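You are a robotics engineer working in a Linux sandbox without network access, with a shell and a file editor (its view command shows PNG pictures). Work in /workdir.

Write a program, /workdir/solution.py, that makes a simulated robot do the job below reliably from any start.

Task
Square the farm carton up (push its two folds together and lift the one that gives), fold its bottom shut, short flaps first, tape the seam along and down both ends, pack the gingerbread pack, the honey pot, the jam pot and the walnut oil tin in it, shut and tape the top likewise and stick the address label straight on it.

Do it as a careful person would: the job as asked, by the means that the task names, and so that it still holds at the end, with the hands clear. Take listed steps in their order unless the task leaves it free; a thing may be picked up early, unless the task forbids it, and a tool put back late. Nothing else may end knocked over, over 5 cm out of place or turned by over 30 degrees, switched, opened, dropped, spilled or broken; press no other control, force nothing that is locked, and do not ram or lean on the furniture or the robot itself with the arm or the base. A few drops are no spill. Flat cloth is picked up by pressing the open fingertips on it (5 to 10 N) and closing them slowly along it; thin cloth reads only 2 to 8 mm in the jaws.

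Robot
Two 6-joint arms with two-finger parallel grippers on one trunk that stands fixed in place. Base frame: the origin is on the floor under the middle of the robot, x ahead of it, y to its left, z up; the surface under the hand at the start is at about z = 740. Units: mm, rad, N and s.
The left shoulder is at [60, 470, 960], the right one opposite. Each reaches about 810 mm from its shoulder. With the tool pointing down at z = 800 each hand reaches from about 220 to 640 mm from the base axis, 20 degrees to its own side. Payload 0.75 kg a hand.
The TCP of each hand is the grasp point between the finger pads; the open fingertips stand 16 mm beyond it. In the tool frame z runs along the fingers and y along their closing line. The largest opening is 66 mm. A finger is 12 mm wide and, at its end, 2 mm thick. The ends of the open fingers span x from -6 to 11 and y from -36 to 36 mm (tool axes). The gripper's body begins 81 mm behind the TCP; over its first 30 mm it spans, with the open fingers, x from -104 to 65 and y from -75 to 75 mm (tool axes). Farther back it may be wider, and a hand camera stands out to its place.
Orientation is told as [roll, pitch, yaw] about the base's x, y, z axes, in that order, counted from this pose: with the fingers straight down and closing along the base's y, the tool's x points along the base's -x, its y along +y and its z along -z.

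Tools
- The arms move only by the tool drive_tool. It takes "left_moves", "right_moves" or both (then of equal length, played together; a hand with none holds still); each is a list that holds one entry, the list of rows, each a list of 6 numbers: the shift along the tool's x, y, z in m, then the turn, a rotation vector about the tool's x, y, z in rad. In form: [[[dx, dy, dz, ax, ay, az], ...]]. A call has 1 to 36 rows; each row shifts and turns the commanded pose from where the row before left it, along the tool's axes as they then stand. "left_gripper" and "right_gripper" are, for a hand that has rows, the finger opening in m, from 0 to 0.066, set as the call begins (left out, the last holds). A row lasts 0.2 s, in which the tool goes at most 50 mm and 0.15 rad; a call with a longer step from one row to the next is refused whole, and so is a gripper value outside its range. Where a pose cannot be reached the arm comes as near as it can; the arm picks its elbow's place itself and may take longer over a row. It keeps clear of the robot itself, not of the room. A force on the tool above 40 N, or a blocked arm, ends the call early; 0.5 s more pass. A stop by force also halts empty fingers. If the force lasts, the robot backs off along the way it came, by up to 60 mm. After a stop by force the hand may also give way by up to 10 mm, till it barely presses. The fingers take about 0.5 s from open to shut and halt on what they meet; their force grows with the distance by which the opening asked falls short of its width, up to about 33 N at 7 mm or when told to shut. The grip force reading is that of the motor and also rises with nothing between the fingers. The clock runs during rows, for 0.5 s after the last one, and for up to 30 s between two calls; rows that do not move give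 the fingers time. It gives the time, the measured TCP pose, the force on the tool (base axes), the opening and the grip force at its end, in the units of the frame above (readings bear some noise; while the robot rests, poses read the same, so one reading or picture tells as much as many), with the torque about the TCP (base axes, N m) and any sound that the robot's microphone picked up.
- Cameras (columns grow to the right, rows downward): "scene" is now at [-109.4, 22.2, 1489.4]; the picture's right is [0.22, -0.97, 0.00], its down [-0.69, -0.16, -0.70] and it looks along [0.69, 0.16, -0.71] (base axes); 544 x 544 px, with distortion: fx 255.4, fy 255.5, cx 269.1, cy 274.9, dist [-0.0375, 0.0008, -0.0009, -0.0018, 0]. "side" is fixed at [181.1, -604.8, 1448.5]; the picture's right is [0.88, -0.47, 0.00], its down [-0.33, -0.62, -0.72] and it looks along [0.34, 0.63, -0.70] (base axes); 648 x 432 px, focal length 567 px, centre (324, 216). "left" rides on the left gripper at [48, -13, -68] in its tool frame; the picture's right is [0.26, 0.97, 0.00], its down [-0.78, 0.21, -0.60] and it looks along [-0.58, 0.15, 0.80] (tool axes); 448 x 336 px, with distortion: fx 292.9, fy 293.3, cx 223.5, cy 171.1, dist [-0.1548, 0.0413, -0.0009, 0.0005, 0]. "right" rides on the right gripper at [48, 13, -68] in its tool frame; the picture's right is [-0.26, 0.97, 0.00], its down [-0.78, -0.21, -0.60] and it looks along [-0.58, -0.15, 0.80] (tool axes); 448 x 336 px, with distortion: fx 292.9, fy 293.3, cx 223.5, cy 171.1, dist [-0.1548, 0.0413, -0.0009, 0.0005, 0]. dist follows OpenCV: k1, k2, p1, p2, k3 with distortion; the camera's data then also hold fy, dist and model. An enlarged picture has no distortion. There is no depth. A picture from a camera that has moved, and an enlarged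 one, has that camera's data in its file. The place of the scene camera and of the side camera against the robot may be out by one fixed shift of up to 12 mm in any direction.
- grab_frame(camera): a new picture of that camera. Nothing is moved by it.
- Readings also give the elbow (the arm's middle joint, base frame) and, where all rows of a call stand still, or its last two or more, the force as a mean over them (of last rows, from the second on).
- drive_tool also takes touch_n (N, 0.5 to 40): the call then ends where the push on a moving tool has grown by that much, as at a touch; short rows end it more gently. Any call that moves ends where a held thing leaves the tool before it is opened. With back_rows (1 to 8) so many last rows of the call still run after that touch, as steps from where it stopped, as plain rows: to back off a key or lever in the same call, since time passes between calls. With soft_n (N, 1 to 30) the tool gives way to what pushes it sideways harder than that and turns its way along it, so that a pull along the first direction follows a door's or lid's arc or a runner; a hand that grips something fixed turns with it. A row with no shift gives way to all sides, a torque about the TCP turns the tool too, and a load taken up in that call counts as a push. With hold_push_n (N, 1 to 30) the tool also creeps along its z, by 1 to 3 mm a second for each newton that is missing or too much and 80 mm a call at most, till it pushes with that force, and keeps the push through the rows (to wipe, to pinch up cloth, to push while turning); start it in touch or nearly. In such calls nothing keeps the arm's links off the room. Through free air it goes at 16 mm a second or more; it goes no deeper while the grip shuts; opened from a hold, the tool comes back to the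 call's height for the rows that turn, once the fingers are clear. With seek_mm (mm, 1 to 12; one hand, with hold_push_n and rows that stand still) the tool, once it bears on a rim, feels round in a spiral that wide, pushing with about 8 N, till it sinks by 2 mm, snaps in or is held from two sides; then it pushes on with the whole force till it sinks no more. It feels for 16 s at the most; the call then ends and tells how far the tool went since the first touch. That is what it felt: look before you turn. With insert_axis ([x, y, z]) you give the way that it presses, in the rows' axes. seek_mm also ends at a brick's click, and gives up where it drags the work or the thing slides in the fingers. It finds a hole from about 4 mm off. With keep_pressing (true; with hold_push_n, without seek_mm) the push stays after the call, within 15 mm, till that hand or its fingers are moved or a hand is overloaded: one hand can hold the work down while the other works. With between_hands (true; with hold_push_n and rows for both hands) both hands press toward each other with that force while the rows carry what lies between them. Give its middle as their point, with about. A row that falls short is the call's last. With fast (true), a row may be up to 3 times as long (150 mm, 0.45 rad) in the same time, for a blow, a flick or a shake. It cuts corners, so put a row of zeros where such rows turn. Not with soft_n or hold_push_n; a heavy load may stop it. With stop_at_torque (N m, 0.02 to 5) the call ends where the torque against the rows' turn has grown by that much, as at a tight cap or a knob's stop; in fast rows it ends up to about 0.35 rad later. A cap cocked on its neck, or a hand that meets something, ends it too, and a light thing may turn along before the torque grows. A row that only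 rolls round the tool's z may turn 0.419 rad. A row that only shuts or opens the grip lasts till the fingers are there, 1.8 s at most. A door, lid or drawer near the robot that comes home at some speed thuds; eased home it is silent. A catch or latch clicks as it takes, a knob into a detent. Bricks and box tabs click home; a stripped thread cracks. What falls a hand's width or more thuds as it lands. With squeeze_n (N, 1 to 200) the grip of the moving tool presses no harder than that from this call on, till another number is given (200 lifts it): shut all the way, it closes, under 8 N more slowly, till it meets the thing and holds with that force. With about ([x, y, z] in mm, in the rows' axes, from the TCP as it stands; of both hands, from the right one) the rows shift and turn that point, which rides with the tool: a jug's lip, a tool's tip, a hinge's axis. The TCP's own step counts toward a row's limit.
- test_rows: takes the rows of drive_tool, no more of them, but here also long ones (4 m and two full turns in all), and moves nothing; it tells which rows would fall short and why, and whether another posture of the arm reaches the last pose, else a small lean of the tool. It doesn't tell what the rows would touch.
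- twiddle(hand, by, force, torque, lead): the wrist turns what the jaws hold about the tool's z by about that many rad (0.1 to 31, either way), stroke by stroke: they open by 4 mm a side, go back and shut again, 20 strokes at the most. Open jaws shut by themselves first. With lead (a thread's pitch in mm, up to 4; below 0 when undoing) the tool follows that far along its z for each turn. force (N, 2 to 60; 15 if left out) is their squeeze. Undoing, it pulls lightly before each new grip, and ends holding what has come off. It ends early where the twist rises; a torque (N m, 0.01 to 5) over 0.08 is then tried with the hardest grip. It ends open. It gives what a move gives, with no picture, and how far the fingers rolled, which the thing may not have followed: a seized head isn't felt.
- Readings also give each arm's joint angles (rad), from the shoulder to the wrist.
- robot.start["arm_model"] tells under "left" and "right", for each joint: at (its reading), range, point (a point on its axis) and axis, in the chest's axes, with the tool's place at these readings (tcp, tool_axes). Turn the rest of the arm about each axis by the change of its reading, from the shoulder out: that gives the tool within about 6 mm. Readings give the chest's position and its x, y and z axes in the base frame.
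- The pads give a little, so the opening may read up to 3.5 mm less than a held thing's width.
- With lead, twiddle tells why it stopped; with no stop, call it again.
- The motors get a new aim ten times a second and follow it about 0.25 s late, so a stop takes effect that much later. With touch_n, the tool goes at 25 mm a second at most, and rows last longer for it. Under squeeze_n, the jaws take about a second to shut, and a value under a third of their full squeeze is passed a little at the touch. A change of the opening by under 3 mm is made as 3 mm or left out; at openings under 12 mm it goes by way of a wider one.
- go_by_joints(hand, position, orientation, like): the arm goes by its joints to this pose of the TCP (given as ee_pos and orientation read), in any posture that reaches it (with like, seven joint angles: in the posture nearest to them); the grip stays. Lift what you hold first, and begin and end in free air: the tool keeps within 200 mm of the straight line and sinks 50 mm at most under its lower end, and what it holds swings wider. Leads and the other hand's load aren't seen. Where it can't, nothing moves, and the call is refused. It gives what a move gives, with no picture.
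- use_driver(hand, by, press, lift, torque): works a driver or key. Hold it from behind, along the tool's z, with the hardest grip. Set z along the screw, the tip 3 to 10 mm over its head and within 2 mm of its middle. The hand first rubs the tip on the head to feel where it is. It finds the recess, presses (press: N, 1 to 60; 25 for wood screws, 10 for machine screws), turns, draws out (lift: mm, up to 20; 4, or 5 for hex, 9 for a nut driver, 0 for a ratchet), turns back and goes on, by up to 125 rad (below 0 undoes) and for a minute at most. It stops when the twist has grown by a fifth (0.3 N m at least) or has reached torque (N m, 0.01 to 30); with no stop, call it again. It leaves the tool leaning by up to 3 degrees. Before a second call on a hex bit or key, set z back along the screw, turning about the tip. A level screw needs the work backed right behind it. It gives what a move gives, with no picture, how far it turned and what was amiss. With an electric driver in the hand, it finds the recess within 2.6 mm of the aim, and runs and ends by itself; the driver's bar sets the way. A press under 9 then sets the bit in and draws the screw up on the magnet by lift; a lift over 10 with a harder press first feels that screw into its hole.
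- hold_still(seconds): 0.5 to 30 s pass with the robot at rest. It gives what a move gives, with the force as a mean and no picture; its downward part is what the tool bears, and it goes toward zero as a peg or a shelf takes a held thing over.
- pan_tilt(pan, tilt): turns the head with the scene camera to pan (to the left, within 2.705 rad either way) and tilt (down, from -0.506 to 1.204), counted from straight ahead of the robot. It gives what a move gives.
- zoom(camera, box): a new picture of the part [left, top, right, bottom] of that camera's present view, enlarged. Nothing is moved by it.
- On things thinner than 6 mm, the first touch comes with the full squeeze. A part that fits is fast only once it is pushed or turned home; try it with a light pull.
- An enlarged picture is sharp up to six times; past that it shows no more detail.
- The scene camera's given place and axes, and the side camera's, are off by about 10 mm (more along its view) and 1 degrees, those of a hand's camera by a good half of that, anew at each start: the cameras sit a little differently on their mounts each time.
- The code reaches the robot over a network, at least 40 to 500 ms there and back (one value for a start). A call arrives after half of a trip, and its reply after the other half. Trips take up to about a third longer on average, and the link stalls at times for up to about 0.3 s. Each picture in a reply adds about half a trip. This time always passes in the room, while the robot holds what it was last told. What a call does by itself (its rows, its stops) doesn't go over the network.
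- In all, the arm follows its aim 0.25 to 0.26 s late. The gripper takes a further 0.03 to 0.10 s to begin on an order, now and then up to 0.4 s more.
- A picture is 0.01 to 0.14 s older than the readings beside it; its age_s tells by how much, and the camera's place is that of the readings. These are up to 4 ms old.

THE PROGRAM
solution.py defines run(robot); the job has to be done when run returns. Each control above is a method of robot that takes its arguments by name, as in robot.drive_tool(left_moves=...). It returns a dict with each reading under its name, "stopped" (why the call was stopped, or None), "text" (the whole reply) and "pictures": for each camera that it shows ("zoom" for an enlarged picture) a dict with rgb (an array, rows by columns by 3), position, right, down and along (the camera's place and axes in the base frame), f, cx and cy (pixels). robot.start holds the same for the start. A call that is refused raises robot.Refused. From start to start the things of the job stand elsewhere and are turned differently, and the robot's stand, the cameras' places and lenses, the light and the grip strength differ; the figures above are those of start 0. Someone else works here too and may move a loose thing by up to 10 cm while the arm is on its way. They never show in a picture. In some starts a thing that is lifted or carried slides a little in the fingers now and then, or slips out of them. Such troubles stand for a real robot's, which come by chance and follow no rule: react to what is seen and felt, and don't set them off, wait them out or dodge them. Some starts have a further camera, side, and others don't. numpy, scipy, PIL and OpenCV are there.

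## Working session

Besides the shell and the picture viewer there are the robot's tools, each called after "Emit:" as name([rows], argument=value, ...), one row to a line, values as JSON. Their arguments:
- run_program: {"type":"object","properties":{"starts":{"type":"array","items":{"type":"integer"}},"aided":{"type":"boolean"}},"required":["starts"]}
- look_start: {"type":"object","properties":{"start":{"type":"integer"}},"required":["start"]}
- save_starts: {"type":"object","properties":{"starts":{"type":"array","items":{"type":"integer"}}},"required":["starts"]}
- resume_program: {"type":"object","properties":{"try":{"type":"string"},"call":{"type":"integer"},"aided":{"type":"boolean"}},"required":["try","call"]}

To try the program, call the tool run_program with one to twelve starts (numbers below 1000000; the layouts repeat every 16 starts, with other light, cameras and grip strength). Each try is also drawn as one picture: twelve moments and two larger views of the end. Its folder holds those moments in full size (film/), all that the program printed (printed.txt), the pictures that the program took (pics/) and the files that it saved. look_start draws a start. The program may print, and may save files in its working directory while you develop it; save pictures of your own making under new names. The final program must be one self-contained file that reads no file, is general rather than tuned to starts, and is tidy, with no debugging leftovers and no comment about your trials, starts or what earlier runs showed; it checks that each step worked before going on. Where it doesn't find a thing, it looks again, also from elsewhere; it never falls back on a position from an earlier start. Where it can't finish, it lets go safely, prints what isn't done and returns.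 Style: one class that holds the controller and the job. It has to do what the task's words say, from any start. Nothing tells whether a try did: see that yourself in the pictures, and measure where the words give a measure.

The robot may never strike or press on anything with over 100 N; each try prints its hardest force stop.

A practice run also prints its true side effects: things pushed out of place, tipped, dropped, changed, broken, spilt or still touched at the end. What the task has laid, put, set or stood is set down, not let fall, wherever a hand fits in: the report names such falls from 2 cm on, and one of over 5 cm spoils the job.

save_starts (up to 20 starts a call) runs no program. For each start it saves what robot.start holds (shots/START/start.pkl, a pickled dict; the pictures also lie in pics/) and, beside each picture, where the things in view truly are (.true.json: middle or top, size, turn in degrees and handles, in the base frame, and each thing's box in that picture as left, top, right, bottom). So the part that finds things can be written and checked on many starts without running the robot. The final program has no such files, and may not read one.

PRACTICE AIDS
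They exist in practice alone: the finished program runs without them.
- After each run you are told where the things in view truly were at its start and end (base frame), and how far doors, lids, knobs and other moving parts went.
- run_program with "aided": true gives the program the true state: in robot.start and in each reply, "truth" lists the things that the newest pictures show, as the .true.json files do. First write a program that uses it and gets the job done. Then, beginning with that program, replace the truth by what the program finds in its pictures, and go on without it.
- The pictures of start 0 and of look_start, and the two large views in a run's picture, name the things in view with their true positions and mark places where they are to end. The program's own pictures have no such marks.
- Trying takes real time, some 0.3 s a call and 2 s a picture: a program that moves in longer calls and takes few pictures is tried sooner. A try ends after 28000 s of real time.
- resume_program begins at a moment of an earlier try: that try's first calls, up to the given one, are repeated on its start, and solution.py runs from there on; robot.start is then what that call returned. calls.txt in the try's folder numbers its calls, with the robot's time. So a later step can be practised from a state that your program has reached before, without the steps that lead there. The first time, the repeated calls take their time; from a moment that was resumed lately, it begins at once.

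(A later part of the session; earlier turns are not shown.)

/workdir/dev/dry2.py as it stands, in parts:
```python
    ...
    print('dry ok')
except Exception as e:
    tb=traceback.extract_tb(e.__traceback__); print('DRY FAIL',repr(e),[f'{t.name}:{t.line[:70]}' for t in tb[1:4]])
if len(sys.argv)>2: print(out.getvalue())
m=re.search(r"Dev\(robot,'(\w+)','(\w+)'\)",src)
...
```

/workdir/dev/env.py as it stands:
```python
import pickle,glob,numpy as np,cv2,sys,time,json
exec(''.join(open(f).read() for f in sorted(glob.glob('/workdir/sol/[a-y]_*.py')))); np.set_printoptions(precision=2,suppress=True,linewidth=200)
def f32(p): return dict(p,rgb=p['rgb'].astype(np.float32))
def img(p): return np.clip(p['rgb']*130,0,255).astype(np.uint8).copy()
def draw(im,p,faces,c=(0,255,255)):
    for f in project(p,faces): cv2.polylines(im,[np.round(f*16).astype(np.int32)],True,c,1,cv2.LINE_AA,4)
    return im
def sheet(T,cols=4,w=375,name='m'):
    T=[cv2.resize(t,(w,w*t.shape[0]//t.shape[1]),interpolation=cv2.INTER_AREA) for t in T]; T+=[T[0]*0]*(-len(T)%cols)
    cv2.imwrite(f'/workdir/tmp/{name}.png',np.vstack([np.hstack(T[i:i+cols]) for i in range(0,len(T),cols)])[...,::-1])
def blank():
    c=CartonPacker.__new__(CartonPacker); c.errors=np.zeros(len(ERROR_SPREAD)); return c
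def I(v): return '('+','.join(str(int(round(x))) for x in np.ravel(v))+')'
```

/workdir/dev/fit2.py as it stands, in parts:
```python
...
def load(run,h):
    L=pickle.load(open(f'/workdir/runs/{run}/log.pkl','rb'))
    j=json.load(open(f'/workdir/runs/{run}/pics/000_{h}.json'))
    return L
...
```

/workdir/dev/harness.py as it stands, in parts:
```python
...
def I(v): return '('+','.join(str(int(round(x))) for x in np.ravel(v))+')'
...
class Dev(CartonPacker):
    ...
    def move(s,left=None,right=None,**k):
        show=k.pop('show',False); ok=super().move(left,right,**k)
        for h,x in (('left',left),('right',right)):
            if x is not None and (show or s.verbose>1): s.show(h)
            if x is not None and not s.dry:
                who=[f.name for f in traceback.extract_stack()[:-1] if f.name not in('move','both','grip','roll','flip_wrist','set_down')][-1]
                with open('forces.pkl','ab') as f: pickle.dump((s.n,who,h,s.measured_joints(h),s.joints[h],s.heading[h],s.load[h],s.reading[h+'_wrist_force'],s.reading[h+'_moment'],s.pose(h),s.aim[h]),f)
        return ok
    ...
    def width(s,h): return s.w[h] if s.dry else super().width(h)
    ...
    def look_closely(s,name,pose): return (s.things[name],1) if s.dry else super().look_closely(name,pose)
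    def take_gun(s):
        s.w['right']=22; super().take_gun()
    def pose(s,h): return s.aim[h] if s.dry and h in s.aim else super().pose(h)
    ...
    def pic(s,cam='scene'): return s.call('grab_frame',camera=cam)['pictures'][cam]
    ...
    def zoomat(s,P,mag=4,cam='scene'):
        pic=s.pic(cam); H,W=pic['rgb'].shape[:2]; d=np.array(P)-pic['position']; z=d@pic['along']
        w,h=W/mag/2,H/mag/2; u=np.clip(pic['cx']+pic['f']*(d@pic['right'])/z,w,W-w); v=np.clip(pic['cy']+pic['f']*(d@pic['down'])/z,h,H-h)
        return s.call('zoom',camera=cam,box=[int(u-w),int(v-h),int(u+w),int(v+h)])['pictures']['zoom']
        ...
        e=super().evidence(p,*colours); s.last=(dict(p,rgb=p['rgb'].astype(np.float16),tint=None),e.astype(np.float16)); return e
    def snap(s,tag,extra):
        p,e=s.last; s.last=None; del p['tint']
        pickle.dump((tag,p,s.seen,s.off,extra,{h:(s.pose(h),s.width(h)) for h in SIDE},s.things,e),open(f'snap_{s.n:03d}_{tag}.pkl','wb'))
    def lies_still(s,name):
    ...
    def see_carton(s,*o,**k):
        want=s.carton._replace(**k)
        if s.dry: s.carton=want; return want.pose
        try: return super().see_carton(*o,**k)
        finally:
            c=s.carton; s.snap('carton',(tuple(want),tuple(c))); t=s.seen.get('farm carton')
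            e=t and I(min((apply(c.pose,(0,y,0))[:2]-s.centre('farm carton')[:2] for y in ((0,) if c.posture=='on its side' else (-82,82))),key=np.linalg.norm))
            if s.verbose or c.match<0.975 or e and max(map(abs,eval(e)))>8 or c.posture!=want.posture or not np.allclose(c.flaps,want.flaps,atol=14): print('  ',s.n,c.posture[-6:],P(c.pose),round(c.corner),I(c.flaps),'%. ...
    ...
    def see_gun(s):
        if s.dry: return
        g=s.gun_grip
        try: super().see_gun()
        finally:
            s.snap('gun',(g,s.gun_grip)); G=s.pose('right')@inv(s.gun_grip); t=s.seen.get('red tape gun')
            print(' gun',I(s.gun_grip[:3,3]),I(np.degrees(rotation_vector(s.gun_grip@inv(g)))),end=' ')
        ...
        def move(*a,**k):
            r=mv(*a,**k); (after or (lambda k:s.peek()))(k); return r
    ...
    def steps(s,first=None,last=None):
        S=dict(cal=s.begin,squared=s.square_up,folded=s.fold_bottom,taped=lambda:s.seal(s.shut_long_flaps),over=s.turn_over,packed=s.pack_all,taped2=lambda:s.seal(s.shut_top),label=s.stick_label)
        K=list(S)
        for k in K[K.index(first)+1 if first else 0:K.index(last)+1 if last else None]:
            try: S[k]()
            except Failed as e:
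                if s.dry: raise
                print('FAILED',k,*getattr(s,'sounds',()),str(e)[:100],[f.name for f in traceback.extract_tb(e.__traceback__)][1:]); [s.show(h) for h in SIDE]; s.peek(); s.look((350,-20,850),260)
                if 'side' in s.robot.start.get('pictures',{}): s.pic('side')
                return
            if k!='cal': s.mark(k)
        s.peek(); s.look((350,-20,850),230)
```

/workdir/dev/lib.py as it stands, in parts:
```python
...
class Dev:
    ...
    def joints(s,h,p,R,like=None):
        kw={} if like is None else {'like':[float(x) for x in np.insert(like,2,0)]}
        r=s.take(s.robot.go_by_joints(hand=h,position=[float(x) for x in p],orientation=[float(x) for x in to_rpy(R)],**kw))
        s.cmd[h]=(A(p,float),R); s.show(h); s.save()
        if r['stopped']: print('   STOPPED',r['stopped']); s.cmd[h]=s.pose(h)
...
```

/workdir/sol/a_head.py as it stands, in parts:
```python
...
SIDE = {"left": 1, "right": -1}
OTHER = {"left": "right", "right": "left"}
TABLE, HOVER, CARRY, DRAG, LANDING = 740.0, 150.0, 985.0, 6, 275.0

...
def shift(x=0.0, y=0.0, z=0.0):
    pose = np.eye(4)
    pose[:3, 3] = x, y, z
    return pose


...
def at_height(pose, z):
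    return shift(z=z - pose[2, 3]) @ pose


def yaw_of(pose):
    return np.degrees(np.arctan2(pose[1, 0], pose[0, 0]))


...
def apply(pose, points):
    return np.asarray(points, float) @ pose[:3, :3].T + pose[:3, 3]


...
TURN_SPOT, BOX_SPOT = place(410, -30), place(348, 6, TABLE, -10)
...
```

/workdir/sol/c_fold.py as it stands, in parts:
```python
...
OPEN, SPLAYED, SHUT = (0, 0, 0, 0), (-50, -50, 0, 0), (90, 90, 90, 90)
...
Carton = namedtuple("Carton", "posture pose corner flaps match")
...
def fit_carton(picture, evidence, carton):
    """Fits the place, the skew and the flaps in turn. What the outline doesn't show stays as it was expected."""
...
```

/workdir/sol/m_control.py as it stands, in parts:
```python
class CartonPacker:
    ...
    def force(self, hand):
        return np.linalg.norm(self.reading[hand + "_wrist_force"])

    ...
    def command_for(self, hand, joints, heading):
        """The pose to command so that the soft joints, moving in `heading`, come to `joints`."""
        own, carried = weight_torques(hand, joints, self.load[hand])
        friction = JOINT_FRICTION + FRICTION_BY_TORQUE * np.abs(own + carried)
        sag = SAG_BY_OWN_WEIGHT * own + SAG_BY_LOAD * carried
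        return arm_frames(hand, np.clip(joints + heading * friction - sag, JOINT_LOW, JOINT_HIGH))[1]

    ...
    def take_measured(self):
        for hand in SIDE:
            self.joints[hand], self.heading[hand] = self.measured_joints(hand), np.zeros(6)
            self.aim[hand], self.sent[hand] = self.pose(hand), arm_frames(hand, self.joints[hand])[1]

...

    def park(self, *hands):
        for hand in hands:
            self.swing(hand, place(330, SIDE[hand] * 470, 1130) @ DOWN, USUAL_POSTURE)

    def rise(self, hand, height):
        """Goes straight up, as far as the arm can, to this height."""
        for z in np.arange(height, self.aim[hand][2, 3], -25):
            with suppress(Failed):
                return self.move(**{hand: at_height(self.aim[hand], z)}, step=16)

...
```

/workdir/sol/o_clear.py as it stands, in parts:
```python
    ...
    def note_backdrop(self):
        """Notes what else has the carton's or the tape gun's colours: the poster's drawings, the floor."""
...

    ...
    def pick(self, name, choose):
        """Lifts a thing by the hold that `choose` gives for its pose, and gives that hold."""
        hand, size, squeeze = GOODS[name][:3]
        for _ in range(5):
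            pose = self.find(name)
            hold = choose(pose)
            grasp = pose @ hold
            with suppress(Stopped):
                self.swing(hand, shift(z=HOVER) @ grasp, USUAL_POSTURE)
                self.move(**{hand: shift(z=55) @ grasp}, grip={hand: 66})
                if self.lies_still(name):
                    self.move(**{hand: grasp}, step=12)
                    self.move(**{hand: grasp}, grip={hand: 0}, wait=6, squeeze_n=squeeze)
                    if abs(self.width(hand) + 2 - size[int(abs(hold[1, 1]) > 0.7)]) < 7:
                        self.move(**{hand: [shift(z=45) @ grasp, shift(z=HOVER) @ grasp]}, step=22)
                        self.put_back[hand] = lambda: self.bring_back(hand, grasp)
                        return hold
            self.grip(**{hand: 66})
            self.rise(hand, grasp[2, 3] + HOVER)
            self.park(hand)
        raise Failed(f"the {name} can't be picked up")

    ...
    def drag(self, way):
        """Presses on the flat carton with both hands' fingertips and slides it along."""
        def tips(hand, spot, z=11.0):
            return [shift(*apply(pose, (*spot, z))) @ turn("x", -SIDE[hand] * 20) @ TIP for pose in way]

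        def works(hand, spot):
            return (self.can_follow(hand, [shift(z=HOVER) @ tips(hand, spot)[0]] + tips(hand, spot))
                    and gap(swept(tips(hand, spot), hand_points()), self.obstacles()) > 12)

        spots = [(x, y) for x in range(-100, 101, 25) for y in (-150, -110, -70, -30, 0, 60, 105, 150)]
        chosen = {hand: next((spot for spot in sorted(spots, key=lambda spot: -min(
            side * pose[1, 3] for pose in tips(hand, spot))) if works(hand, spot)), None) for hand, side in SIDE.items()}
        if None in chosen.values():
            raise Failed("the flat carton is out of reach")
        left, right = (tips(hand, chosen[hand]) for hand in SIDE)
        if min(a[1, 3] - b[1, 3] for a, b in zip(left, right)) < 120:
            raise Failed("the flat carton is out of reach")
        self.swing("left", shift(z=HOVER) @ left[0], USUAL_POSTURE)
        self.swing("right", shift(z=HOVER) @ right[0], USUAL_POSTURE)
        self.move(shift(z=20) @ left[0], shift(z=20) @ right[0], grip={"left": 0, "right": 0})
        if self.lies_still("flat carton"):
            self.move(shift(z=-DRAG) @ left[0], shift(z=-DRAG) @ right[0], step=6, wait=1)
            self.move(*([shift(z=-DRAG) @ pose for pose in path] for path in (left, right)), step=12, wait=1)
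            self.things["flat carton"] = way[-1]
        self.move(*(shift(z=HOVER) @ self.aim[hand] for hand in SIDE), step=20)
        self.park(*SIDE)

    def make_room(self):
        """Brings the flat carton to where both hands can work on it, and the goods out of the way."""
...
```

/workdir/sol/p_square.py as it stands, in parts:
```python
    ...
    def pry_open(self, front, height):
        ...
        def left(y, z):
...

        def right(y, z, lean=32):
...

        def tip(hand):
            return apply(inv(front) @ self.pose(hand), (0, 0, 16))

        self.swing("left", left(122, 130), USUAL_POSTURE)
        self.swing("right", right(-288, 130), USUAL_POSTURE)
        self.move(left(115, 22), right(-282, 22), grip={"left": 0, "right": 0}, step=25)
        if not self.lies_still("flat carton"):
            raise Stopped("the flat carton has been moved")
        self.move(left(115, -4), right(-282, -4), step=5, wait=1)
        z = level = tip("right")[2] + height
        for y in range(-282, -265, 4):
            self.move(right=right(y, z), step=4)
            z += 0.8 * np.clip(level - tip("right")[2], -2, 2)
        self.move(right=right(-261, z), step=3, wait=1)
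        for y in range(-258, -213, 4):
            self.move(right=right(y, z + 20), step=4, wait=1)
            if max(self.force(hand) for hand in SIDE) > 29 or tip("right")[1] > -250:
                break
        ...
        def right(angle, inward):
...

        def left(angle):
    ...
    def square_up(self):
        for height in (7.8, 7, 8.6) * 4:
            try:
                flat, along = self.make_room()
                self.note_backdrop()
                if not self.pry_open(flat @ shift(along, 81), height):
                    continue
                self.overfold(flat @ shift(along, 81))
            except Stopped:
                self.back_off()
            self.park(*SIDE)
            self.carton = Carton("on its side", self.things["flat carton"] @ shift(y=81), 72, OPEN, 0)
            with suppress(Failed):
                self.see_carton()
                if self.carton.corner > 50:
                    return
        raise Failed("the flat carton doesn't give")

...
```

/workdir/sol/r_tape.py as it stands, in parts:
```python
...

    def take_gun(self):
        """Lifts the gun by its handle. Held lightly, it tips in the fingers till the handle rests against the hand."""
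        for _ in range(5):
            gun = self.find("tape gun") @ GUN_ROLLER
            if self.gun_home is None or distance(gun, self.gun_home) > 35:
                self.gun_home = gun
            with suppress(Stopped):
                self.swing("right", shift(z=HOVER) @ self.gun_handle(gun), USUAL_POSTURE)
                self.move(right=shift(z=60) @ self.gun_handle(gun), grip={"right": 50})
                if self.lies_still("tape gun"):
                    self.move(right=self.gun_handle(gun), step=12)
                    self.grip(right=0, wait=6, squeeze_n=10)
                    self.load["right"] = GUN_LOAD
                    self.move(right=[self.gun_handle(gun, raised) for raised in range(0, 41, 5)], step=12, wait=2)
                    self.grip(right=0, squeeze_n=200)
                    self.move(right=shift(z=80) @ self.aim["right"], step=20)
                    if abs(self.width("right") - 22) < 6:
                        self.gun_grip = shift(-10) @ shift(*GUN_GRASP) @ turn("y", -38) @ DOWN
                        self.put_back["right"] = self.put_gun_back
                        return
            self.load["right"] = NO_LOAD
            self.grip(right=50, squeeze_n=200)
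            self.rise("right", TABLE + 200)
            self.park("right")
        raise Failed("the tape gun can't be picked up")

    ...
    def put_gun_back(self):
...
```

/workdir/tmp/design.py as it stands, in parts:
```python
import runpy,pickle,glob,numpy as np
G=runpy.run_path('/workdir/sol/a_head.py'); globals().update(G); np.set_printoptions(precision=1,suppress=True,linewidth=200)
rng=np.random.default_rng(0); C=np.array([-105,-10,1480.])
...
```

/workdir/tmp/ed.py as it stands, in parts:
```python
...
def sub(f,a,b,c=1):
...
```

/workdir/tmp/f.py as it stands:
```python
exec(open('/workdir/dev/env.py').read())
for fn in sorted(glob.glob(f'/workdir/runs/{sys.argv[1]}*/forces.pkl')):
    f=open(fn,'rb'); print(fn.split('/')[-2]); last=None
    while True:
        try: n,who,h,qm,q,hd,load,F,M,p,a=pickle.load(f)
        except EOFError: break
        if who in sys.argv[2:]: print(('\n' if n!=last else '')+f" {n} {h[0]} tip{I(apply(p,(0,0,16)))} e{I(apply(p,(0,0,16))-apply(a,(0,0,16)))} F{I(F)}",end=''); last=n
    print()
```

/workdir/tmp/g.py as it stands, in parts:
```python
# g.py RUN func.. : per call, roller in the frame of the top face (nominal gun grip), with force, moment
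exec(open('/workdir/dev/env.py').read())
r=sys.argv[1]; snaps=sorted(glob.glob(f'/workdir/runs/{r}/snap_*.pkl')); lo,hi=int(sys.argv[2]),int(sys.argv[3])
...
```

View /workdir/tmp/m.png

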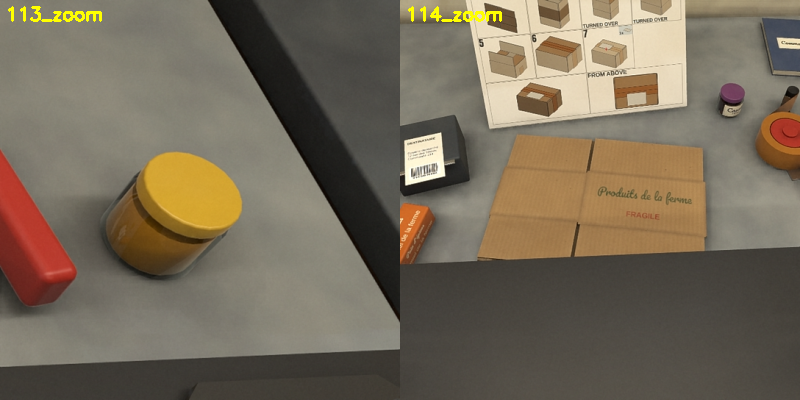

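```bash
cd /workdir; cat >> dev/harness.py <<'E'
    def sync(s):
        if s.dry: return s
        s.reading.update(s.robot.start); s.take_measured()
        for h in SIDE: s.sent[h]=s.command_for(h,s.joints[h],s.heading[h])
        return s
E
dev/b 12 <<'E'
def run(robot):
    d=Dev(robot,'110_start22','cal').sync(); d.verbose=0
    if d.dry: return
    a=d.aim['right']
    for z in range(-4,-25,-4):
        d.move(right=shift(z=z)@a,step=4,wait=2); print(z,I(apply(d.pose('right'),(0,0,16))),I(d.reading['right_wrist_force']),d.reading['right_moment'])
        if d.force('right')>24: break
    d.zoomat(d.pose('right')[:3,3]+(0,-50,30),5); d.pic('right')
    if 'side' in pickle.load(open('/workdir/shots/6/start.pkl','rb'))['pictures']:
        with suppress(Exception): d.zoomat(d.pose('right')[:3,3]+(0,-50,30),3,'side')
E
```

```text
dry ok
resume 110_start22 60
```

Emit:
resume_program(try="110_start22", call=111)

```text
start 22: the program crashed; ended at 166 s after 5 calls; force stops 1, the hardest at 46 N; side effects: none; picture: runs/111_start22/film.png
truly, at the start (base frame, mm): farm carton middle [339.0, 80.0, 742.0], turned -99.0 degrees; gingerbread pack middle [251.0, 327.0, 761.0], turned -13.0 degrees; farm carton inside top [290.0, 88.0, 823.0], turned -99.0 degrees; honey pot middle [218.0, -236.0, 769.0], turned 55.0 degrees; jam pot middle [384.0, -225.0, 769.0], turned -70.0 degrees; walnut oil tin middle [313.0, 449.0, 774.0], turned -149.0 degrees; address label middle [383.0, 306.0, 815.0], turned -75.0 degrees; label feeder middle [415.0, 315.0, 777.0], turned -75.0 degrees; farm carton back wall middle [314.0, -78.0, 751.0], turned to 178.0 degrees (shut 90.0, open 0.0); farm carton back bottom flap middle [219.0, -62.0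, 751.0], turned to 0.0 degrees (shut 90.0, open 0.0); farm carton left wall middle [344.0, 110.0, 748.0], turned to 2.0 degrees (shut 90.0, open 0.0); farm carton left bottom flap middle [252.0, 125.0, 748.0], turned to 0.0 degrees (shut 90.0, open 0.0); farm carton back top flap middle [409.0, -93.0, 751.0], turned to 0.0 degrees (shut 90.0, open 0.0); farm carton left top flap middle [435.0, 95.0, 748.0], turned to 0.0 degrees (shut 90.0, open 0.0); farm carton front bottom flap middle [244.0, 95.0, 742.0], turned to 0.0 degrees (shut 90.0, open 0.0); farm carton front top flap middle [434.0, 65.0, 742.0], turned to 0.0 degrees (shut 90.0, open 0.0)
truly, at the end (base frame, mm): farm carton middle [353.0, 14.0, 742.0], turned -95.0 degrees; gingerbread pack middle [251.0, 327.0, 761.0], turned -13.0 degrees; farm carton inside top [303.0, 19.0, 824.0], turned -95.0 degrees; honey pot middle [291.0, -507.0, 769.0], turned 55.0 degrees; jam pot middle [543.0, -281.0, 769.0], turned -70.0 degrees; walnut oil tin middle [313.0, 449.0, 774.0], turned -149.0 degrees; address label middle [383.0, 306.0, 815.0], turned -75.0 degrees; farm carton left wall middle [355.0, 44.0, 748.0], turned to 2.0 degrees (shut 90.0, open 0.0); farm carton right wall middle [336.0, -175.0, 745.0], turned to 2.0 degrees (shut 90.0, open 0.0); farm carton left bottom flap middle [263.0, 52.0, 748.0], turned to 0.4 degrees (shut 90.0, open 0.0); farm carton right bottom flap middle [244.0, -167.0, 745.0], turned to 0.0 degrees (shut 90.0, open 0.0); farm carton back wall middle [339.0, -145.0, 751.0], turned to 178.0 degrees (shut 90.0, open 0.0); farm carton front bottom flap middle [257.0, 23.0, 742.0], turned to -0.0 degrees (shut 90.0, open 0.0); farm carton back bottom flap middle [243.0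, -136.0, 751.0], turned to 0.0 degrees (shut 90.0, open 0.0); farm carton left top flap middle [448.0, 36.0, 748.0], turned to 0.0 degrees (shut 90.0, open 0.0); red tape gun middle [396.0, -383.0, 769.0], turned 9.0 degrees
truly, parts that move: farm carton back wall turns from 90 (shut) to 0 (open) degrees: 178 at the start, 178 to 178 on the way, 178 at the end; farm carton back bottom flap turns from 90 (shut) to 0 (open) degrees: 0 at the start, 0 to 0 on the way, 0 at the end; farm carton left wall turns from 90 (shut) to 0 (open) degrees: 2 at the start, 2 to 2 on the way, 2 at the end; farm carton left bottom flap turns from 90 (shut) to 0 (open) degrees: 0 at the start, 0 to 0.4 on the way, 0.4 at the end; farm carton back top flap turns from 90 (shut) to 0 (open) degrees: 0 at the start, 0 to 0 on the way, 0 at the end; farm carton left top flap turns from 90 (shut) to 0 (open) degrees: 0 at the start, 0 to 0 on the way, 0 at the end; farm carton front bottom flap turns from 90 (shut) to 0 (open) degrees: 0 at the start, 0 to 0 on the way, -0 at the end; farm carton front top flap turns from 90 (shut) to 0 (open) degrees: 0 at the start, 0 to 0.1 on the way, 0.1 at the end
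-4 (297,-267,752) (-5,-3,4) [0.2, 0.13, 0.15]
-8 (299,-266,748) (-5,-3,4) [0.17, 0.13, 0.12]
-12 (299,-266,744) (-5,-1,4) [0.17, 0.11, 0.12]
-16 (300,-266,742) (-7,-7,18) [-0.16, 0.06, 0.08]
  #65 run STOPPED in row 3 (right hand): the force on the tool passed its limit at 46 N (the reading
Traceback (most recent call last):
  File "solution.py", line 1864, in run
    d.move(right=shift(z=z)@a,step=4,wait=2); print(z,I(apply(d.pose('right'),(0,0,16))),I(d.reading['right_wrist_force']),d.reading['right_moment'])
    ~~~~~~^^^^^^^^^^^^^^^^^^^^^^^^^^^^^^^^^^
  File "solution.py", line 1748, in move
    show=k.pop('show',False); ok=super().move(left,right,**k)
                                 ~~~~~~~~~~~~^^^^^^^^^^^^^^^^
  File "solution.py", line 689, in move
    raise Stopped(reply["stopped"] or "a pose was out of reach")
<run_path>.Stopped: stopped in row 3 (right hand): the force on the tool passed its limit at 46 N (the readings are from after the stop); the commanded pose is now the measured one
```

```bash
cd /workdir; python3 - <<'E'
exec(open('tmp/ed.py').read())
sub('sol/m_control.py','''            with suppress(Failed):
                self.move(**{hand: self.aim[hand] @ shift(z=-20)}, step=8)
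            self.rise(hand, self.aim[hand][2, 3] + 50)''','''            self.rise(hand, self.aim[hand][2, 3] + 60)''')
sub('sol/m_control.py','''    def park(self''','''    def touch_down(self, push, **poses):
        """Lowers the hands in small steps, from a little over these poses, till each bears on something with `push` N."""
        def borne(hand):
            return self.reading[hand + "_wrist_force"][2]

        self.move(**{hand: shift(z=9) @ pose for hand, pose in poses.items()}, step=5, wait=2)
        free = {hand: min(borne(hand), 10) for hand in poses}
        for _ in range(12):
            lower = {hand: shift(z=-1.5) @ self.aim[hand] for hand in poses if borne(hand) - free[hand] < push}
            if lower:
                self.move(**lower, wait=1)

    def park(self''')
sub('sol/o_clear.py','''            self.move(shift(z=-DRAG) @ left[0], shift(z=-DRAG) @ right[0], step=6, wait=1)
            self.move(*([shift(z=-DRAG) @ pose for pose in path] for path in (left, right)), step=12, wait=1)
''','''            self.touch_down(11, left=left[0], right=right[0])
            self.move(*([at_height(pose, self.aim[hand][2, 3]) for pose in path] for hand, path in zip(SIDE, (left, right))),
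                      step=12, wait=1)
''')
sub('sol/o_clear.py','self.move(shift(z=20) @ left[0], shift(z=20) @ right[0], grip','self.move(shift(z=25) @ left[0], shift(z=25) @ right[0], grip')
sub('sol/a_head.py','TABLE, HOVER, CARRY, DRAG, LANDING = 740.0, 150.0, 985.0, 6, 275.0','TABLE, HOVER, CARRY, LANDING = 740.0, 150.0, 985.0, 275.0')
sub('sol/p_square.py','''        self.move(left(115, -4), right(-282, -4), step=5, wait=1)
''','''        self.touch_down(7, left=left(115, 0), right=right(-282, 0))
''')
sub('sol/p_square.py','''        for height in (7.8, 7, 8.6) * 4:
            try:
                flat, along = self.make_room()
                self.note_backdrop()
''','''        self.note_backdrop()
        for height in (7.8, 8.6, 7) * 4:
            try:
                flat, along = self.make_room()
                self.note_backdrop()
''')
sub('sol/p_square.py','''                self.see_carton()
                if self.carton.corner > 50:''','''                self.see_carton(self.carton._replace(corner=4))
                if self.carton.corner > 50:''')
sub('sol/r_tape.py','def take_gun(self):','def take_gun(self, squeeze=18):')
sub('sol/r_tape.py','wait=6, squeeze_n=10)','wait=6, squeeze_n=squeeze)')
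sub('dev/harness.py','''    def take_gun(s):
        s.w['right']=22; super().take_gun()''','''    def take_gun(s,*a):
        s.w['right']=22; super().take_gun(*a)''')
sub('dev/harness.py',"        if src:\n","        if src:\n            s.put_back={}; s.gun_home=None\n")
sub('dev/harness.py',"def snap(s,tag,extra):\n","def snap(s,tag,extra):\n        if not getattr(s,'last',None): return\n")
sub('dev/harness.py',"            except Failed as e:\n                if s.dry: raise\n                print('FAILED'","            except Exception as e:\n                if s.dry: raise\n                print('FAILED',type(e).__name__")
open('dev/harness.py','a').write('''def safely(f):
    def run(robot):
        try: f(robot)
        except Exception as e:
            if robot.__class__.__name__=='Fake': raise
            print('EXC',repr(e)[:150],[(t.name,t.lineno) for t in traceback.extract_tb(e.__traceback__)][1:6])
    return run
def number(robot): return robot.number if robot.__class__.__name__=='Fake' else int(__import__('os').getcwd().split('start')[-1])
''')
E
dev/b 30 <<'E' 2>&1 | tail -1; cp -r shots/14 shots/30 2>/dev/null; dev/b 30 -r
@safely
def run(robot):
    n=number(robot); d=Dev(robot,{14:'107_start14',11:'107_start11'}.get(n,f'110_start{n}'),'cal'); d.verbose=0
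    d.note_backdrop() if not d.dry else 0
    d.carton=Carton('upright',BOX_SPOT,90,SHUT,1)
    for sq in (200,24,18,14):
        mv=d.move
        def move(*a,**k):
            r=mv(*a,**k)
            if 'squeeze_n' in k or k.get('wait')==2: print(f"[w{d.width('right')} f{d.reading['right_finger_force']}]",end='')
            return r
        d.move=move; print(sq,end=' ')
        try: d.take_gun(sq)
        finally: del d.move
        d.things.pop('tape gun'); d.see_gun(); t=d.seen.get('red tape gun'); print(t and t['tilt'])
        d.put_gun_back(); d.park('right')
E
```

```text
FileNotFoundError: [Errno 2] No such file or directory: '/workdir/shots/30/start.pkl'
dry ok
```

Emit:
resume_program(try="110_start30", call=60, aided=true)

```text
start 30: the program ran to its end; ended at 187 s after 62 calls; force stops 1, the hardest at 40 N; side effects: fp gun is still touched; picture: runs/112_start30/film.png
truly, at the start (base frame, mm): farm carton middle [473.0, -89.0, 742.0], turned -88.0 degrees; gingerbread pack middle [352.0, 246.0, 761.0], turned -10.0 degrees; farm carton inside top [424.0, -91.0, 823.0], turned -88.0 degrees; honey pot middle [360.0, -451.0, 769.0], turned -60.0 degrees; jam pot middle [452.0, -417.0, 769.0], turned -36.0 degrees; walnut oil tin middle [383.0, 86.0, 774.0], turned -2.0 degrees; address label middle [634.0, 120.0, 815.0], turned -64.0 degrees; farm carton back bottom flap middle [384.0, -253.0, 751.0], turned to 0.0 degrees (shut 90.0, open 0.0); farm carton back wall middle [480.0, -249.0, 751.0], turned to 178.0 degrees (shut 90.0, open 0.0); farm carton back top flap middle [576.0, -245.0, 751.0], turned to 0.0 degrees (shut 90.0, open 0.0); farm carton front bottom flap middle [377.0, -93.0, 742.0], turned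 to 0.0 degrees (shut 90.0, open 0.0); farm carton left bottom flap middle [380.0, -63.0, 748.0], turned to 0.0 degrees (shut 90.0, open 0.0); farm carton left wall middle [472.0, -59.0, 748.0], turned to 2.0 degrees (shut 90.0, open 0.0); farm carton front top flap middle [570.0, -85.0, 742.0], turned to 0.0 degrees (shut 90.0, open 0.0); farm carton left top flap middle [565.0, -55.0, 748.0], turned to 0.0 degrees (shut 90.0, open 0.0); leaflet middle [753.0, -245.0, 873.0], turned -79.0 degrees
truly, at the end (base frame, mm): farm carton middle [473.0, -89.0, 742.0], turned -88.0 degrees; gingerbread pack middle [352.0, 246.0, 761.0], turned -10.0 degrees; farm carton inside top [424.0, -91.0, 823.0], turned -88.0 degrees; honey pot middle [360.0, -451.0, 769.0], turned -60.0 degrees; jam pot middle [452.0, -417.0, 769.0], turned -36.0 degrees; walnut oil tin middle [383.0, 86.0, 774.0], turned -2.0 degrees; address label middle [634.0, 120.0, 815.0], turned -64.0 degrees; red tape gun middle [626.0, -627.0, 935.0], turned -16.0 degrees; order book middle [842.0, -690.0, 749.0], turned -96.0 degrees; farm carton back top flap middle [576.0, -245.0, 751.0], turned to 0.0 degrees (shut 90.0, open 0.0); leaflet middle [753.0, -245.0, 873.0], turned -79.0 degrees; farm carton back wall middle [480.0, -249.0, 751.0], turned to 178.0 degrees (shut 90.0, open 0.0)
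truly, parts that move: farm carton back bottom flap turns from 90 (shut) to 0 (open) degrees: 0 at the start, 0 to 0 on the way, 0 at the end; farm carton back wall turns from 90 (shut) to 0 (open) degrees: 178 at the start, 178 to 178 on the way, 178 at the end; farm carton back top flap turns from 90 (shut) to 0 (open) degrees: 0 at the start, 0 to 0 on the way, 0 at the end; farm carton front bottom flap turns from 90 (shut) to 0 (open) degrees: 0 at the start, 0 to 0 on the way, 0 at the end; farm carton left bottom flap turns from 90 (shut) to 0 (open) degrees: 0 at the start, 0 to 0 on the way, 0 at the end; farm carton left wall turns from 90 (shut) to 0 (open) degrees: 2 at the start, 2 to 2 on the way, 2 at the end; farm carton front top flap turns from 90 (shut) to 0 (open) degrees: 0 at the start, 0 to 0 on the way, 0 at the end; farm carton left top flap turns from 90 (shut) to 0 (open) degrees: 0 at the start, 0 to 0 on the way, 0 at the end
200 [w25.2 f33.3][w21.8 f33.0][w21.8 f33.0] gun (-176,33,-6) (0,23,1) 6
24 [w25.2 f19.6][w21.8 f19.3][w21.8 f33.1] gun (-179,33,-3) (0,1,2) 28
18 [w25.2 f15.9]  #106 run/run/take_gun/take_gun STOPPED in row 19 (right hand): the held thing left the tool; the commanded pose is now th
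[w50.0 f0.0][w25.2 f16.5][w21.8 f17.8][w21.8 f32.9] gun (-171,33,-3) (0,2,-1) 28
  #122 run/run/put_gun_back/flip_wrist STOPPED in row 3 (right hand): the force on the tool passed its limit at 40 N (the reading
EXC Stopped('stopped in row 3 (right hand): the force on the tool passed its limit at 40 N (the readings are from after the stop); the commanded pose is n [('run', 1896), ('put_gun_back', 1442), ('flip_wrist', 632), ('move', 1761), ('move', 689)]
```

Emit:
resume_program(try="107_start14", call=60, aided=true)

```text
start 14: the program ran to its end; ended at 159 s after 54 calls; force stops 0; side effects: none; picture: runs/113_start14/film.png
truly, at the start (base frame, mm): farm carton middle [473.0, -89.0, 742.0], turned -88.0 degrees; gingerbread pack middle [352.0, 246.0, 761.0], turned -10.0 degrees; farm carton inside top [424.0, -91.0, 823.0], turned -88.0 degrees; honey pot middle [360.0, -451.0, 769.0], turned -60.0 degrees; jam pot middle [452.0, -417.0, 769.0], turned -36.0 degrees; walnut oil tin middle [383.0, 86.0, 774.0], turned -2.0 degrees; address label middle [634.0, 120.0, 815.0], turned -64.0 degrees; farm carton left bottom flap middle [380.0, -63.0, 748.0], turned to 0.0 degrees (shut 90.0, open 0.0); farm carton front bottom flap middle [377.0, -93.0, 742.0], turned to 0.0 degrees (shut 90.0, open 0.0); farm carton left wall middle [472.0, -59.0, 748.0], turned to 2.0 degrees (shut 90.0, open 0.0); farm carton back bottom flap middle [384.0, -253.0, 751.0], turned to 0.0 degrees (shut 90.0, open 0.0); farm carton back wall middle [480.0, -249.0, 751.0], turned to 178.0 degrees (shut 90.0, open 0.0); farm carton left top flap middle [565.0, -55.0, 748.0], turned to 0.0 degrees (shut 90.0, open 0.0); farm carton front top flap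 middle [570.0, -85.0, 742.0], turned to 0.0 degrees (shut 90.0, open 0.0); farm carton back top flap middle [576.0, -245.0, 751.0], turned to 0.0 degrees (shut 90.0, open 0.0); label feeder middle [663.0, 134.0, 777.0], turned -64.0 degrees
truly, at the end (base frame, mm): farm carton middle [473.0, -89.0, 742.0], turned -88.0 degrees; gingerbread pack middle [352.0, 246.0, 761.0], turned -10.0 degrees; farm carton inside top [424.0, -91.0, 823.0], turned -88.0 degrees; honey pot middle [360.0, -451.0, 769.0], turned -60.0 degrees; jam pot middle [452.0, -417.0, 769.0], turned -36.0 degrees; walnut oil tin middle [383.0, 86.0, 774.0], turned -2.0 degrees; address label middle [634.0, 120.0, 815.0], turned -64.0 degrees; red tape gun middle [543.0, -609.0, 769.0], turned -17.0 degrees; order book middle [840.0, -690.0, 749.0], turned -97.0 degrees; farm carton back wall middle [480.0, -249.0, 751.0], turned to 178.0 degrees (shut 90.0, open 0.0); farm carton back top flap middle [576.0, -245.0, 751.0], turned to 0.0 degrees (shut 90.0, open 0.0); farm carton back bottom flap middle [384.0, -253.0, 751.0], turned to 0.0 degrees (shut 90.0, open 0.0); leaflet middle [753.0, -245.0, 873.0], turned -79.0 degrees
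truly, parts that move: farm carton left bottom flap turns from 90 (shut) to 0 (open) degrees: 0 at the start, 0 to 0 on the way, 0 at the end; farm carton front bottom flap turns from 90 (shut) to 0 (open) degrees: 0 at the start, 0 to 0 on the way, 0 at the end; farm carton left wall turns from 90 (shut) to 0 (open) degrees: 2 at the start, 2 to 2 on the way, 2 at the end; farm carton back bottom flap turns from 90 (shut) to 0 (open) degrees: 0 at the start, 0 to 0 on the way, 0 at the end; farm carton back wall turns from 90 (shut) to 0 (open) degrees: 178 at the start, 178 to 178 on the way, 178 at the end; farm carton left top flap turns from 90 (shut) to 0 (open) degrees: 0 at the start, 0 to 0 on the way, 0 at the end; farm carton front top flap turns from 90 (shut) to 0 (open) degrees: 0 at the start, 0 to 0 on the way, 0 at the end; farm carton back top flap turns from 90 (shut) to 0 (open) degrees: 0 at the start, 0 to 0 on the way, 0 at the end
200 [w21.9 f33.2][w21.9 f32.4][w21.9 f33.5] gun (-176,33,-10) (-1,29,-2) 1
24 [w21.9 f20.3][w21.9 f20.4][w21.9 f32.6] gun (-181,33,-6) (0,3,1) 26
18 [w21.9 f16.9][w21.9 f16.4][w21.9 f33.6] gun (-181,33,-4) (0,0,2) 28
  #114 run/run/put_gun_back STOPPED in row 4 (right hand): the held thing left the tool; the commanded pose is now the
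EXC Stopped('stopped in row 4 (right hand): the held thing left the tool; the commanded pose is now the measured one') [('run', 1896), ('put_gun_back', 1445), ('move', 1761), ('move', 689)]
```

```bash
cd /workdir; python3 - <<'E'
exec(open('/workdir/dev/env.py').read())
T=[]
for f in sorted(glob.glob('runs/110_start16/snap_*.pkl'))[-8:]:
    tag,p,seen,off,extra,hands,things,e=pickle.load(open(f,'rb')); im=img(f32(p))
    if tag=='carton': c=Carton(*extra[1]); print(f[-14:],I([*c.pose[:2,3],yaw_of(c.pose)]),round(c.corner),I(c.flaps),round(c.match,3),{k[12:]:round(t['now']) for k,t in seen.items() if 'now' in t and 'bottom' in k})
    cv2.putText(im,f[-14:-4],(5,30),0,1,(255,255,0),2); T.append(im)
sheet(T,4,330)
E
python3 tmp/f.py 110_start16 lock_short_flaps | sed -n 3,12p; cat tmp/g.py; python3 tmp/g.py 110_start16 305 319
```

```text
214_carton.pkl (367,-3,-89) 86 (3,-3,60,14) 0.995 {'right bottom flap': 56, 'left bottom flap': 56}
226_carton.pkl (386,-8,-92) 87 (3,-4,57,57) 0.995 {'right bottom flap': 56, 'left bottom flap': 59}
253_carton.pkl (388,-14,-92) 89 (42,-5,85,85) 0.995 {'right bottom flap': 87}
258_carton.pkl (348,-63,-12) 89 (38,1,85,85) 0.999 {'front bottom flap': 0, 'right bottom flap': 87, 'left bottom flap': 85, 'back bottom flap': 38}
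273_carton.pkl (346,-64,-11) 89 (90,90,90,90) 0.998 {'left bottom flap': 90, 'front bottom flap': 90, 'back bottom flap': 90, 'right bottom flap': 90}
330_carton.pkl (325,16,-36) 89 (53,16,85,85) 0.992 {}
341_carton.pkl (324,25,-41) 89 (90,90,90,90) 0.999 {'left bottom flap': 90, 'front bottom flap': 89, 'back bottom flap': 90, 'right bottom flap': 90}
 229 l tip(401,125,1050) e(1,3,-3) F(0,-1,4) 229 r tip(392,-109,1063) e(0,-2,-1) F(-1,0,3)
 230 l tip(398,57,916) e(0,-1,5) F(2,-1,8) 230 r tip(396,-36,902) e(1,0,6) F(-8,-13,0)
 231 r tip(383,-14,899) e(1,0,3) F(-7,-14,-2)
 232 r tip(381,-7,899) e(-1,1,3) F(-8,-13,0)
 233 l tip(401,164,1036) e(0,2,-2) F(1,-1,-6)
 234 l tip(470,148,1006) e(2,2,-2) F(-2,1,3)
 235 l tip(467,78,985) e(0,0,-1) F(-9,4,1)
 236 l tip(468,76,986) e(1,-2,0) F(-11,4,1)
 237 l tip(428,80,970) e(-1,1,2) F(8,-5,0)
 238 r tip(375,-11,898) e(-2,-3,-2) F(10,16,1)
# g.py RUN func.. : per call, roller in the frame of the top face (nominal gun grip), with force, moment
exec(open('/workdir/dev/env.py').read())
r=sys.argv[1]; snaps=sorted(glob.glob(f'/workdir/runs/{r}/snap_*.pkl')); lo,hi=int(sys.argv[2]),int(sys.argv[3])
for f in snaps:
    n=int(f.split('snap_')[1][:3]); tag,p,seen,off,extra,*_=pickle.load(open(f,'rb'))
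    if tag=='carton' and n<lo: c=Carton(*extra[1]); top=c.pose@shift(z=192 if c.posture=='bottom up' else 113)
    if tag=='gun' and n<=lo: g=extra[1]
    if tag=='carton' and n>hi: d=inv(c.pose)@Carton(*extra[1]).pose; print('box moved',I([*d[:2,3],yaw_of(d)])); break
f=open(f'/workdir/runs/{r}/forces.pkl','rb')
while True:
    try: n,who,h,qm,q,hd,load,F,M,p,a=pickle.load(f)
    except EOFError: break
    if lo<=n<=hi and h=='right': print(n,I((inv(top)@a@inv(g))[:3,3]),I((inv(top)@p@inv(g))[:3,3]),'F',I(F),'M',M)
box moved (-37,74,-25)Traceback (most recent call last):
  File "/workdir/tmp/g.py", line 13, in <module>
    if lo<=n<=hi and h=='right': print(n,I((inv(top)@a@inv(g))[:3,3]),I((inv(top)@p@inv(g))[:3,3]),'F',I(F),'M',M)
                                                           ^
NameError: name 'g' is not defined
```

View /workdir/tmp/m.png

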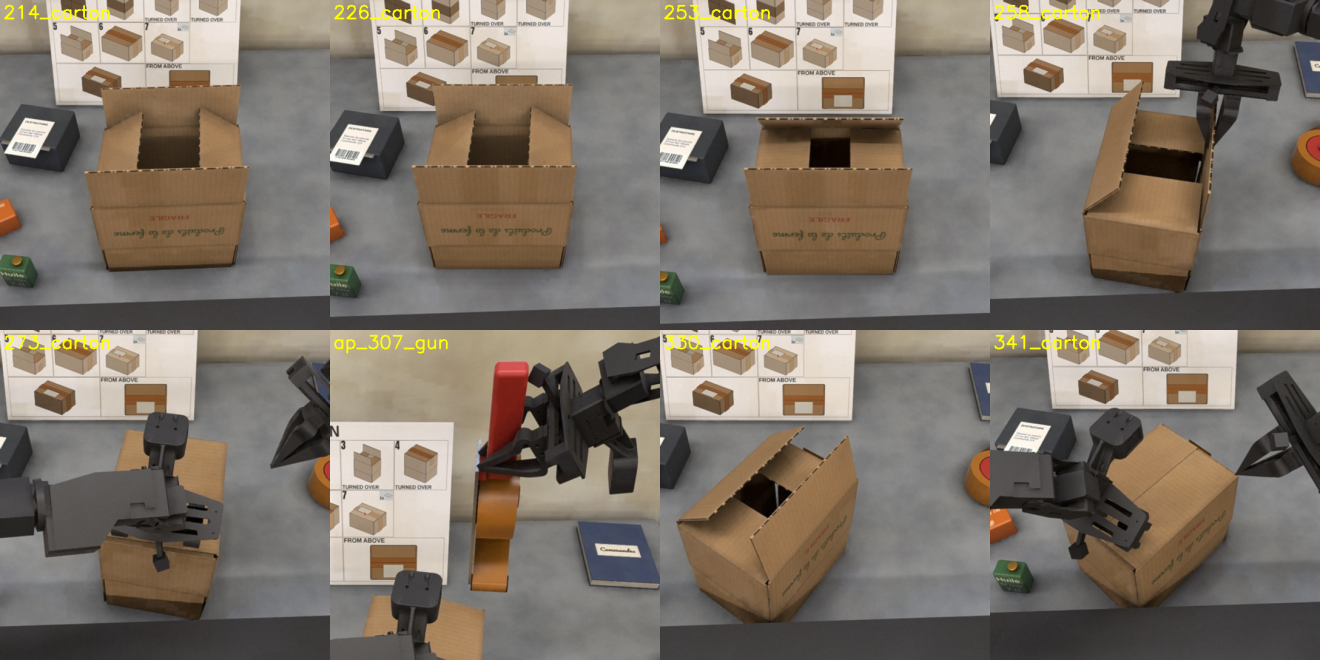

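```bash
cd /workdir; sed -i "s/if lo<=n<=hi and h=='right': print(n,/if lo<=n<=hi and h=='left': print(n,'left',I(apply(inv(top)@p,(0,0,16))),I(F))\n    if lo<=n<=hi and h=='right': print(n,/" tmp/g.py; python3 tmp/g.py 110_start16 307 320; python3 tmp/f.py 110_start16 hold_seam | sed -n 3,9p;  python3 tmp/f.py 110_start16 lock_short_flaps | tail -4; python3 tmp/g.py 110_start21 227 240; ls runs/110_start16/film
```

```text
box moved (-37,74,-25)
308 (135,0,20) (132,3,21) F (-11,-5,-8) M [-0.06, 0.15, 0.08]
309 (135,0,-36) (134,-1,-37) F (-8,-4,-5) M [0.03, -0.05, -0.18]
310 (97,0,-31) (115,-5,-31) F (-9,-7,-8) M [-0.18, -1.01, -0.18]
311 (86,0,1) (94,-2,5) F (-8,-7,-6) M [-0.05, -0.37, -0.09]
312 (-15,0,1) (27,-8,4) F (20,4,-1) M [-0.33, -1.52, 0.39]
313 left (-83,0,41) (-4,12,-2)
314 left (-41,47,5) (0,-3,6)
315 (-5,0,42) (-7,0,39) F (7,11,0) M [0.09, 0.25, 0.16]
316 (0,0,42) (-1,-1,42) F (1,-8,-7) M [0.27, 0.19, 0.37]
317 (10,0,-12) (17,4,5) F (-1,2,6) M [0.04, -0.6, 0.24]
318 (-105,0,-12) (-86,5,15) F (8,-5,4) M [-0.02, -1.0, 0.64]
319 (-95,0,-41) (-88,14,-1) F (-4,10,8) M [0.39, -1.35, 0.38]
320 (-100,0,110) (-101,0,110) F (-1,2,-9) M [-0.11, 0.24, -0.18]
 267 l tip(275,-23,936) e(-1,-4,8) F(-4,10,3)
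 268 l tip(272,-29,940) e(0,-1,8) F(-4,13,4)
 269 l tip(270,-37,943) e(1,-1,8) F(-5,13,5)
 270 l tip(267,-44,946) e(1,-1,9) F(-5,13,4)
 271 l tip(270,-49,937) e(1,-2,13) F(-1,5,12)
 272 r tip(300,-189,1022) e(-1,1,-3) F(5,4,-2)
 335 l tip(274,82,936) e(-3,-3,8) F(4,-5,6)
 237 l tip(428,80,970) e(-1,1,2) F(8,-5,0)
 238 r tip(375,-11,898) e(-2,-3,-2) F(10,16,1)
 239 r tip(392,-168,1056) e(0,-2,-3) F(8,7,2)
 240 l tip(414,80,941) e(-1,-1,2) F(3,-1,6)
box moved (3,0,0)
227 (135,0,-36) (131,-2,-38) F (-12,-5,-8) M [0.11, -0.03, -0.15]
228 (97,0,-31) (111,-4,-29) F (-5,-5,-6) M [-0.2, -0.72, -0.2]
229 (88,0,-27) (106,-4,-27) F (-9,-6,-8) M [-0.22, -1.13, -0.26]
230 (86,0,1) (82,6,14) F (-8,-4,-1) M [0.16, -0.02, -0.23]
231 (-15,0,1) (-11,3,14) F (8,6,4) M [-0.11, 0.13, 0.2]
232 left (-84,-1,28) (-1,3,-8)
233 left (-38,48,2) (3,-4,18)
234 (-5,0,42) (-8,1,41) F (7,8,1) M [-0.11, 0.37, 0.12]
235 (0,0,42) (-1,0,41) F (0,-8,-7) M [0.24, 0.29, 0.27]
236 (10,0,-12) (19,3,4) F (0,0,6) M [-0.07, -0.51, 0.27]
237 (-105,0,-12) (-98,3,1) F (2,-7,0) M [-0.1, -0.45, 0.22]
238 (-95,0,-41) (-104,3,-46) F (-6,10,-6) M [0.24, 0.65, -0.29]
239 (-100,0,110) (-100,1,109) F (-1,2,-8) M [-0.06, 0.15, -0.18]
240 (157,-134,121) (156,-133,119) F (-6,-3,-11) M [-0.11, 0.01, -0.04]
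00_0s.png
01_21s.png
02_62s.png
03_86s.png
04_112s.png
05_161s.png
06_202s.png
07_282s.png
08_357s.png
09_448s.png
10_618s.png
11_645s.png
```

```bash
cd /workdir; ls runs/107_start2 | head -20 | tr '\n' ' '; grep -n -A22 "def press_wall\|def start_tape" runs/107_start2/solution.py 2>/dev/null | head -50; grep -v "^truly" runs/107_start2/printed.txt | cut -c1-200 | head -8
```

```text
calls.txt film film.png forces.pkl marks.pkl pics printed.txt snap_143_carton.pkl snap_158_carton.pkl snap_170_carton.pkl snap_182_carton.pkl snap_201_carton.pkl snap_206_carton.pkl snap_221_carton.pkl snap_230_gun.pkl snap_260_carton.pkl snap_271_carton.pkl snap_286_carton.pkl snap_294_carton.pkl snap_310_carton.pkl == cal 60   pry 117 134 (390,-13,5) 7.8 True (11)
== squared 143 == standing 158 == shut 221     gun (-189,33,-11) (0,4,-1) (-3,-1,1)
    wall -10 -1.1 22.7    wall 11 1.13 22.3    tape lies False
== taped 261 234:r 235:rr 236:snap 239:r 241:r 242:rr 248:r 249:r 250:snap
== over 286 == packed 358 == topshut 381     gun (-191,33,-10) (0,4,-1) (-2,0,0)
    wall -10 -1.13 22.3    wall 3 1.07 22.0    tape lies True
== taped2 417 394:r 395:rr 396:rr 401:r 402:rrr 404:r 405:r 406:snap == label 455
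      ('(346,-82,797)', 169.0, 90)
```

```bash
cd /workdir; python3 - <<'E'
exec(open('/workdir/dev/env.py').read())
for r in ('110_start16','110_start20','110_start21','110_start30'):
    prev=None; o=''
    for f in sorted(glob.glob(f'runs/{r}/snap_*carton.pkl')):
        tag,p,seen,off,extra,hands,things,e=pickle.load(open(f,'rb')); p=f32(p); e=e.astype(np.float32); want,got=Carton(*extra[0]),Carton(*extra[1])
        if prev is not None and want.posture==prev.posture and not np.allclose(want.flaps,prev.flaps,atol=17) and want.flaps!=SHUT:
            t=time.time(); a,b=fit_carton(p,e,want),fit_carton(p,e,prev)
            o+=f"\n  {f[-14:-11]} {I(a.flaps)} {a.match:.4f} | {I(b.flaps)} {b.match:.4f} {time.time()-t:.1f}s"
        prev=got
    print(r,o)
E
```

```text
110_start16 
  202 (3,-2,60,2) 0.9986 | (3,-3,11,3) 0.9983 0.4s
  214 (2,-4,57,57) 0.9948 | (3,-3,60,14) 0.9948 0.3s
  226 (3,-4,57,57) 0.9951 | (3,-5,60,16) 0.9950 0.3s
  253 (42,-5,85,85) 0.9951 | (19,-3,57,57) 0.9181 0.3s
110_start20 
  240 (1,-1,60,1) 0.9979 | (1,0,11,2) 0.9977 0.3s
  252 (0,-1,57,57) 0.9937 | (1,-1,60,10) 0.9935 0.3s
  272 (41,-2,85,85) 0.9958 | (16,-1,57,57) 0.8879 0.3s
110_start21 
  161 (1,-2,60,2) 0.9988 | (2,-2,12,3) 0.9987 0.3s
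  173 (1,-3,57,57) 0.9945 | (1,-3,60,12) 0.9939 0.3s
  193 (41,-3,85,85) 0.9959 | (17,-3,57,57) 0.8990 0.3s
  330 (-51,-49,1,0) 0.9933 | (-16,-5,-8,-7) 0.8513 0.4s
110_start30 
  160 (0,-2,60,1) 0.9991 | (0,-2,10,3) 0.9993 0.3s
  172 (-1,-2,60,1) 0.9991 | (0,-4,13,2) 0.9994 0.3s
  184 (0,-4,60,1) 0.9993 | (0,-5,16,2) 0.9992 0.3s
  196 (0,-3,57,57) 0.9979 | (0,-5,60,8) 0.9977 0.3s
  216 (41,-3,85,85) 0.9978 | (16,-5,57,57) 0.8997 0.3s
```

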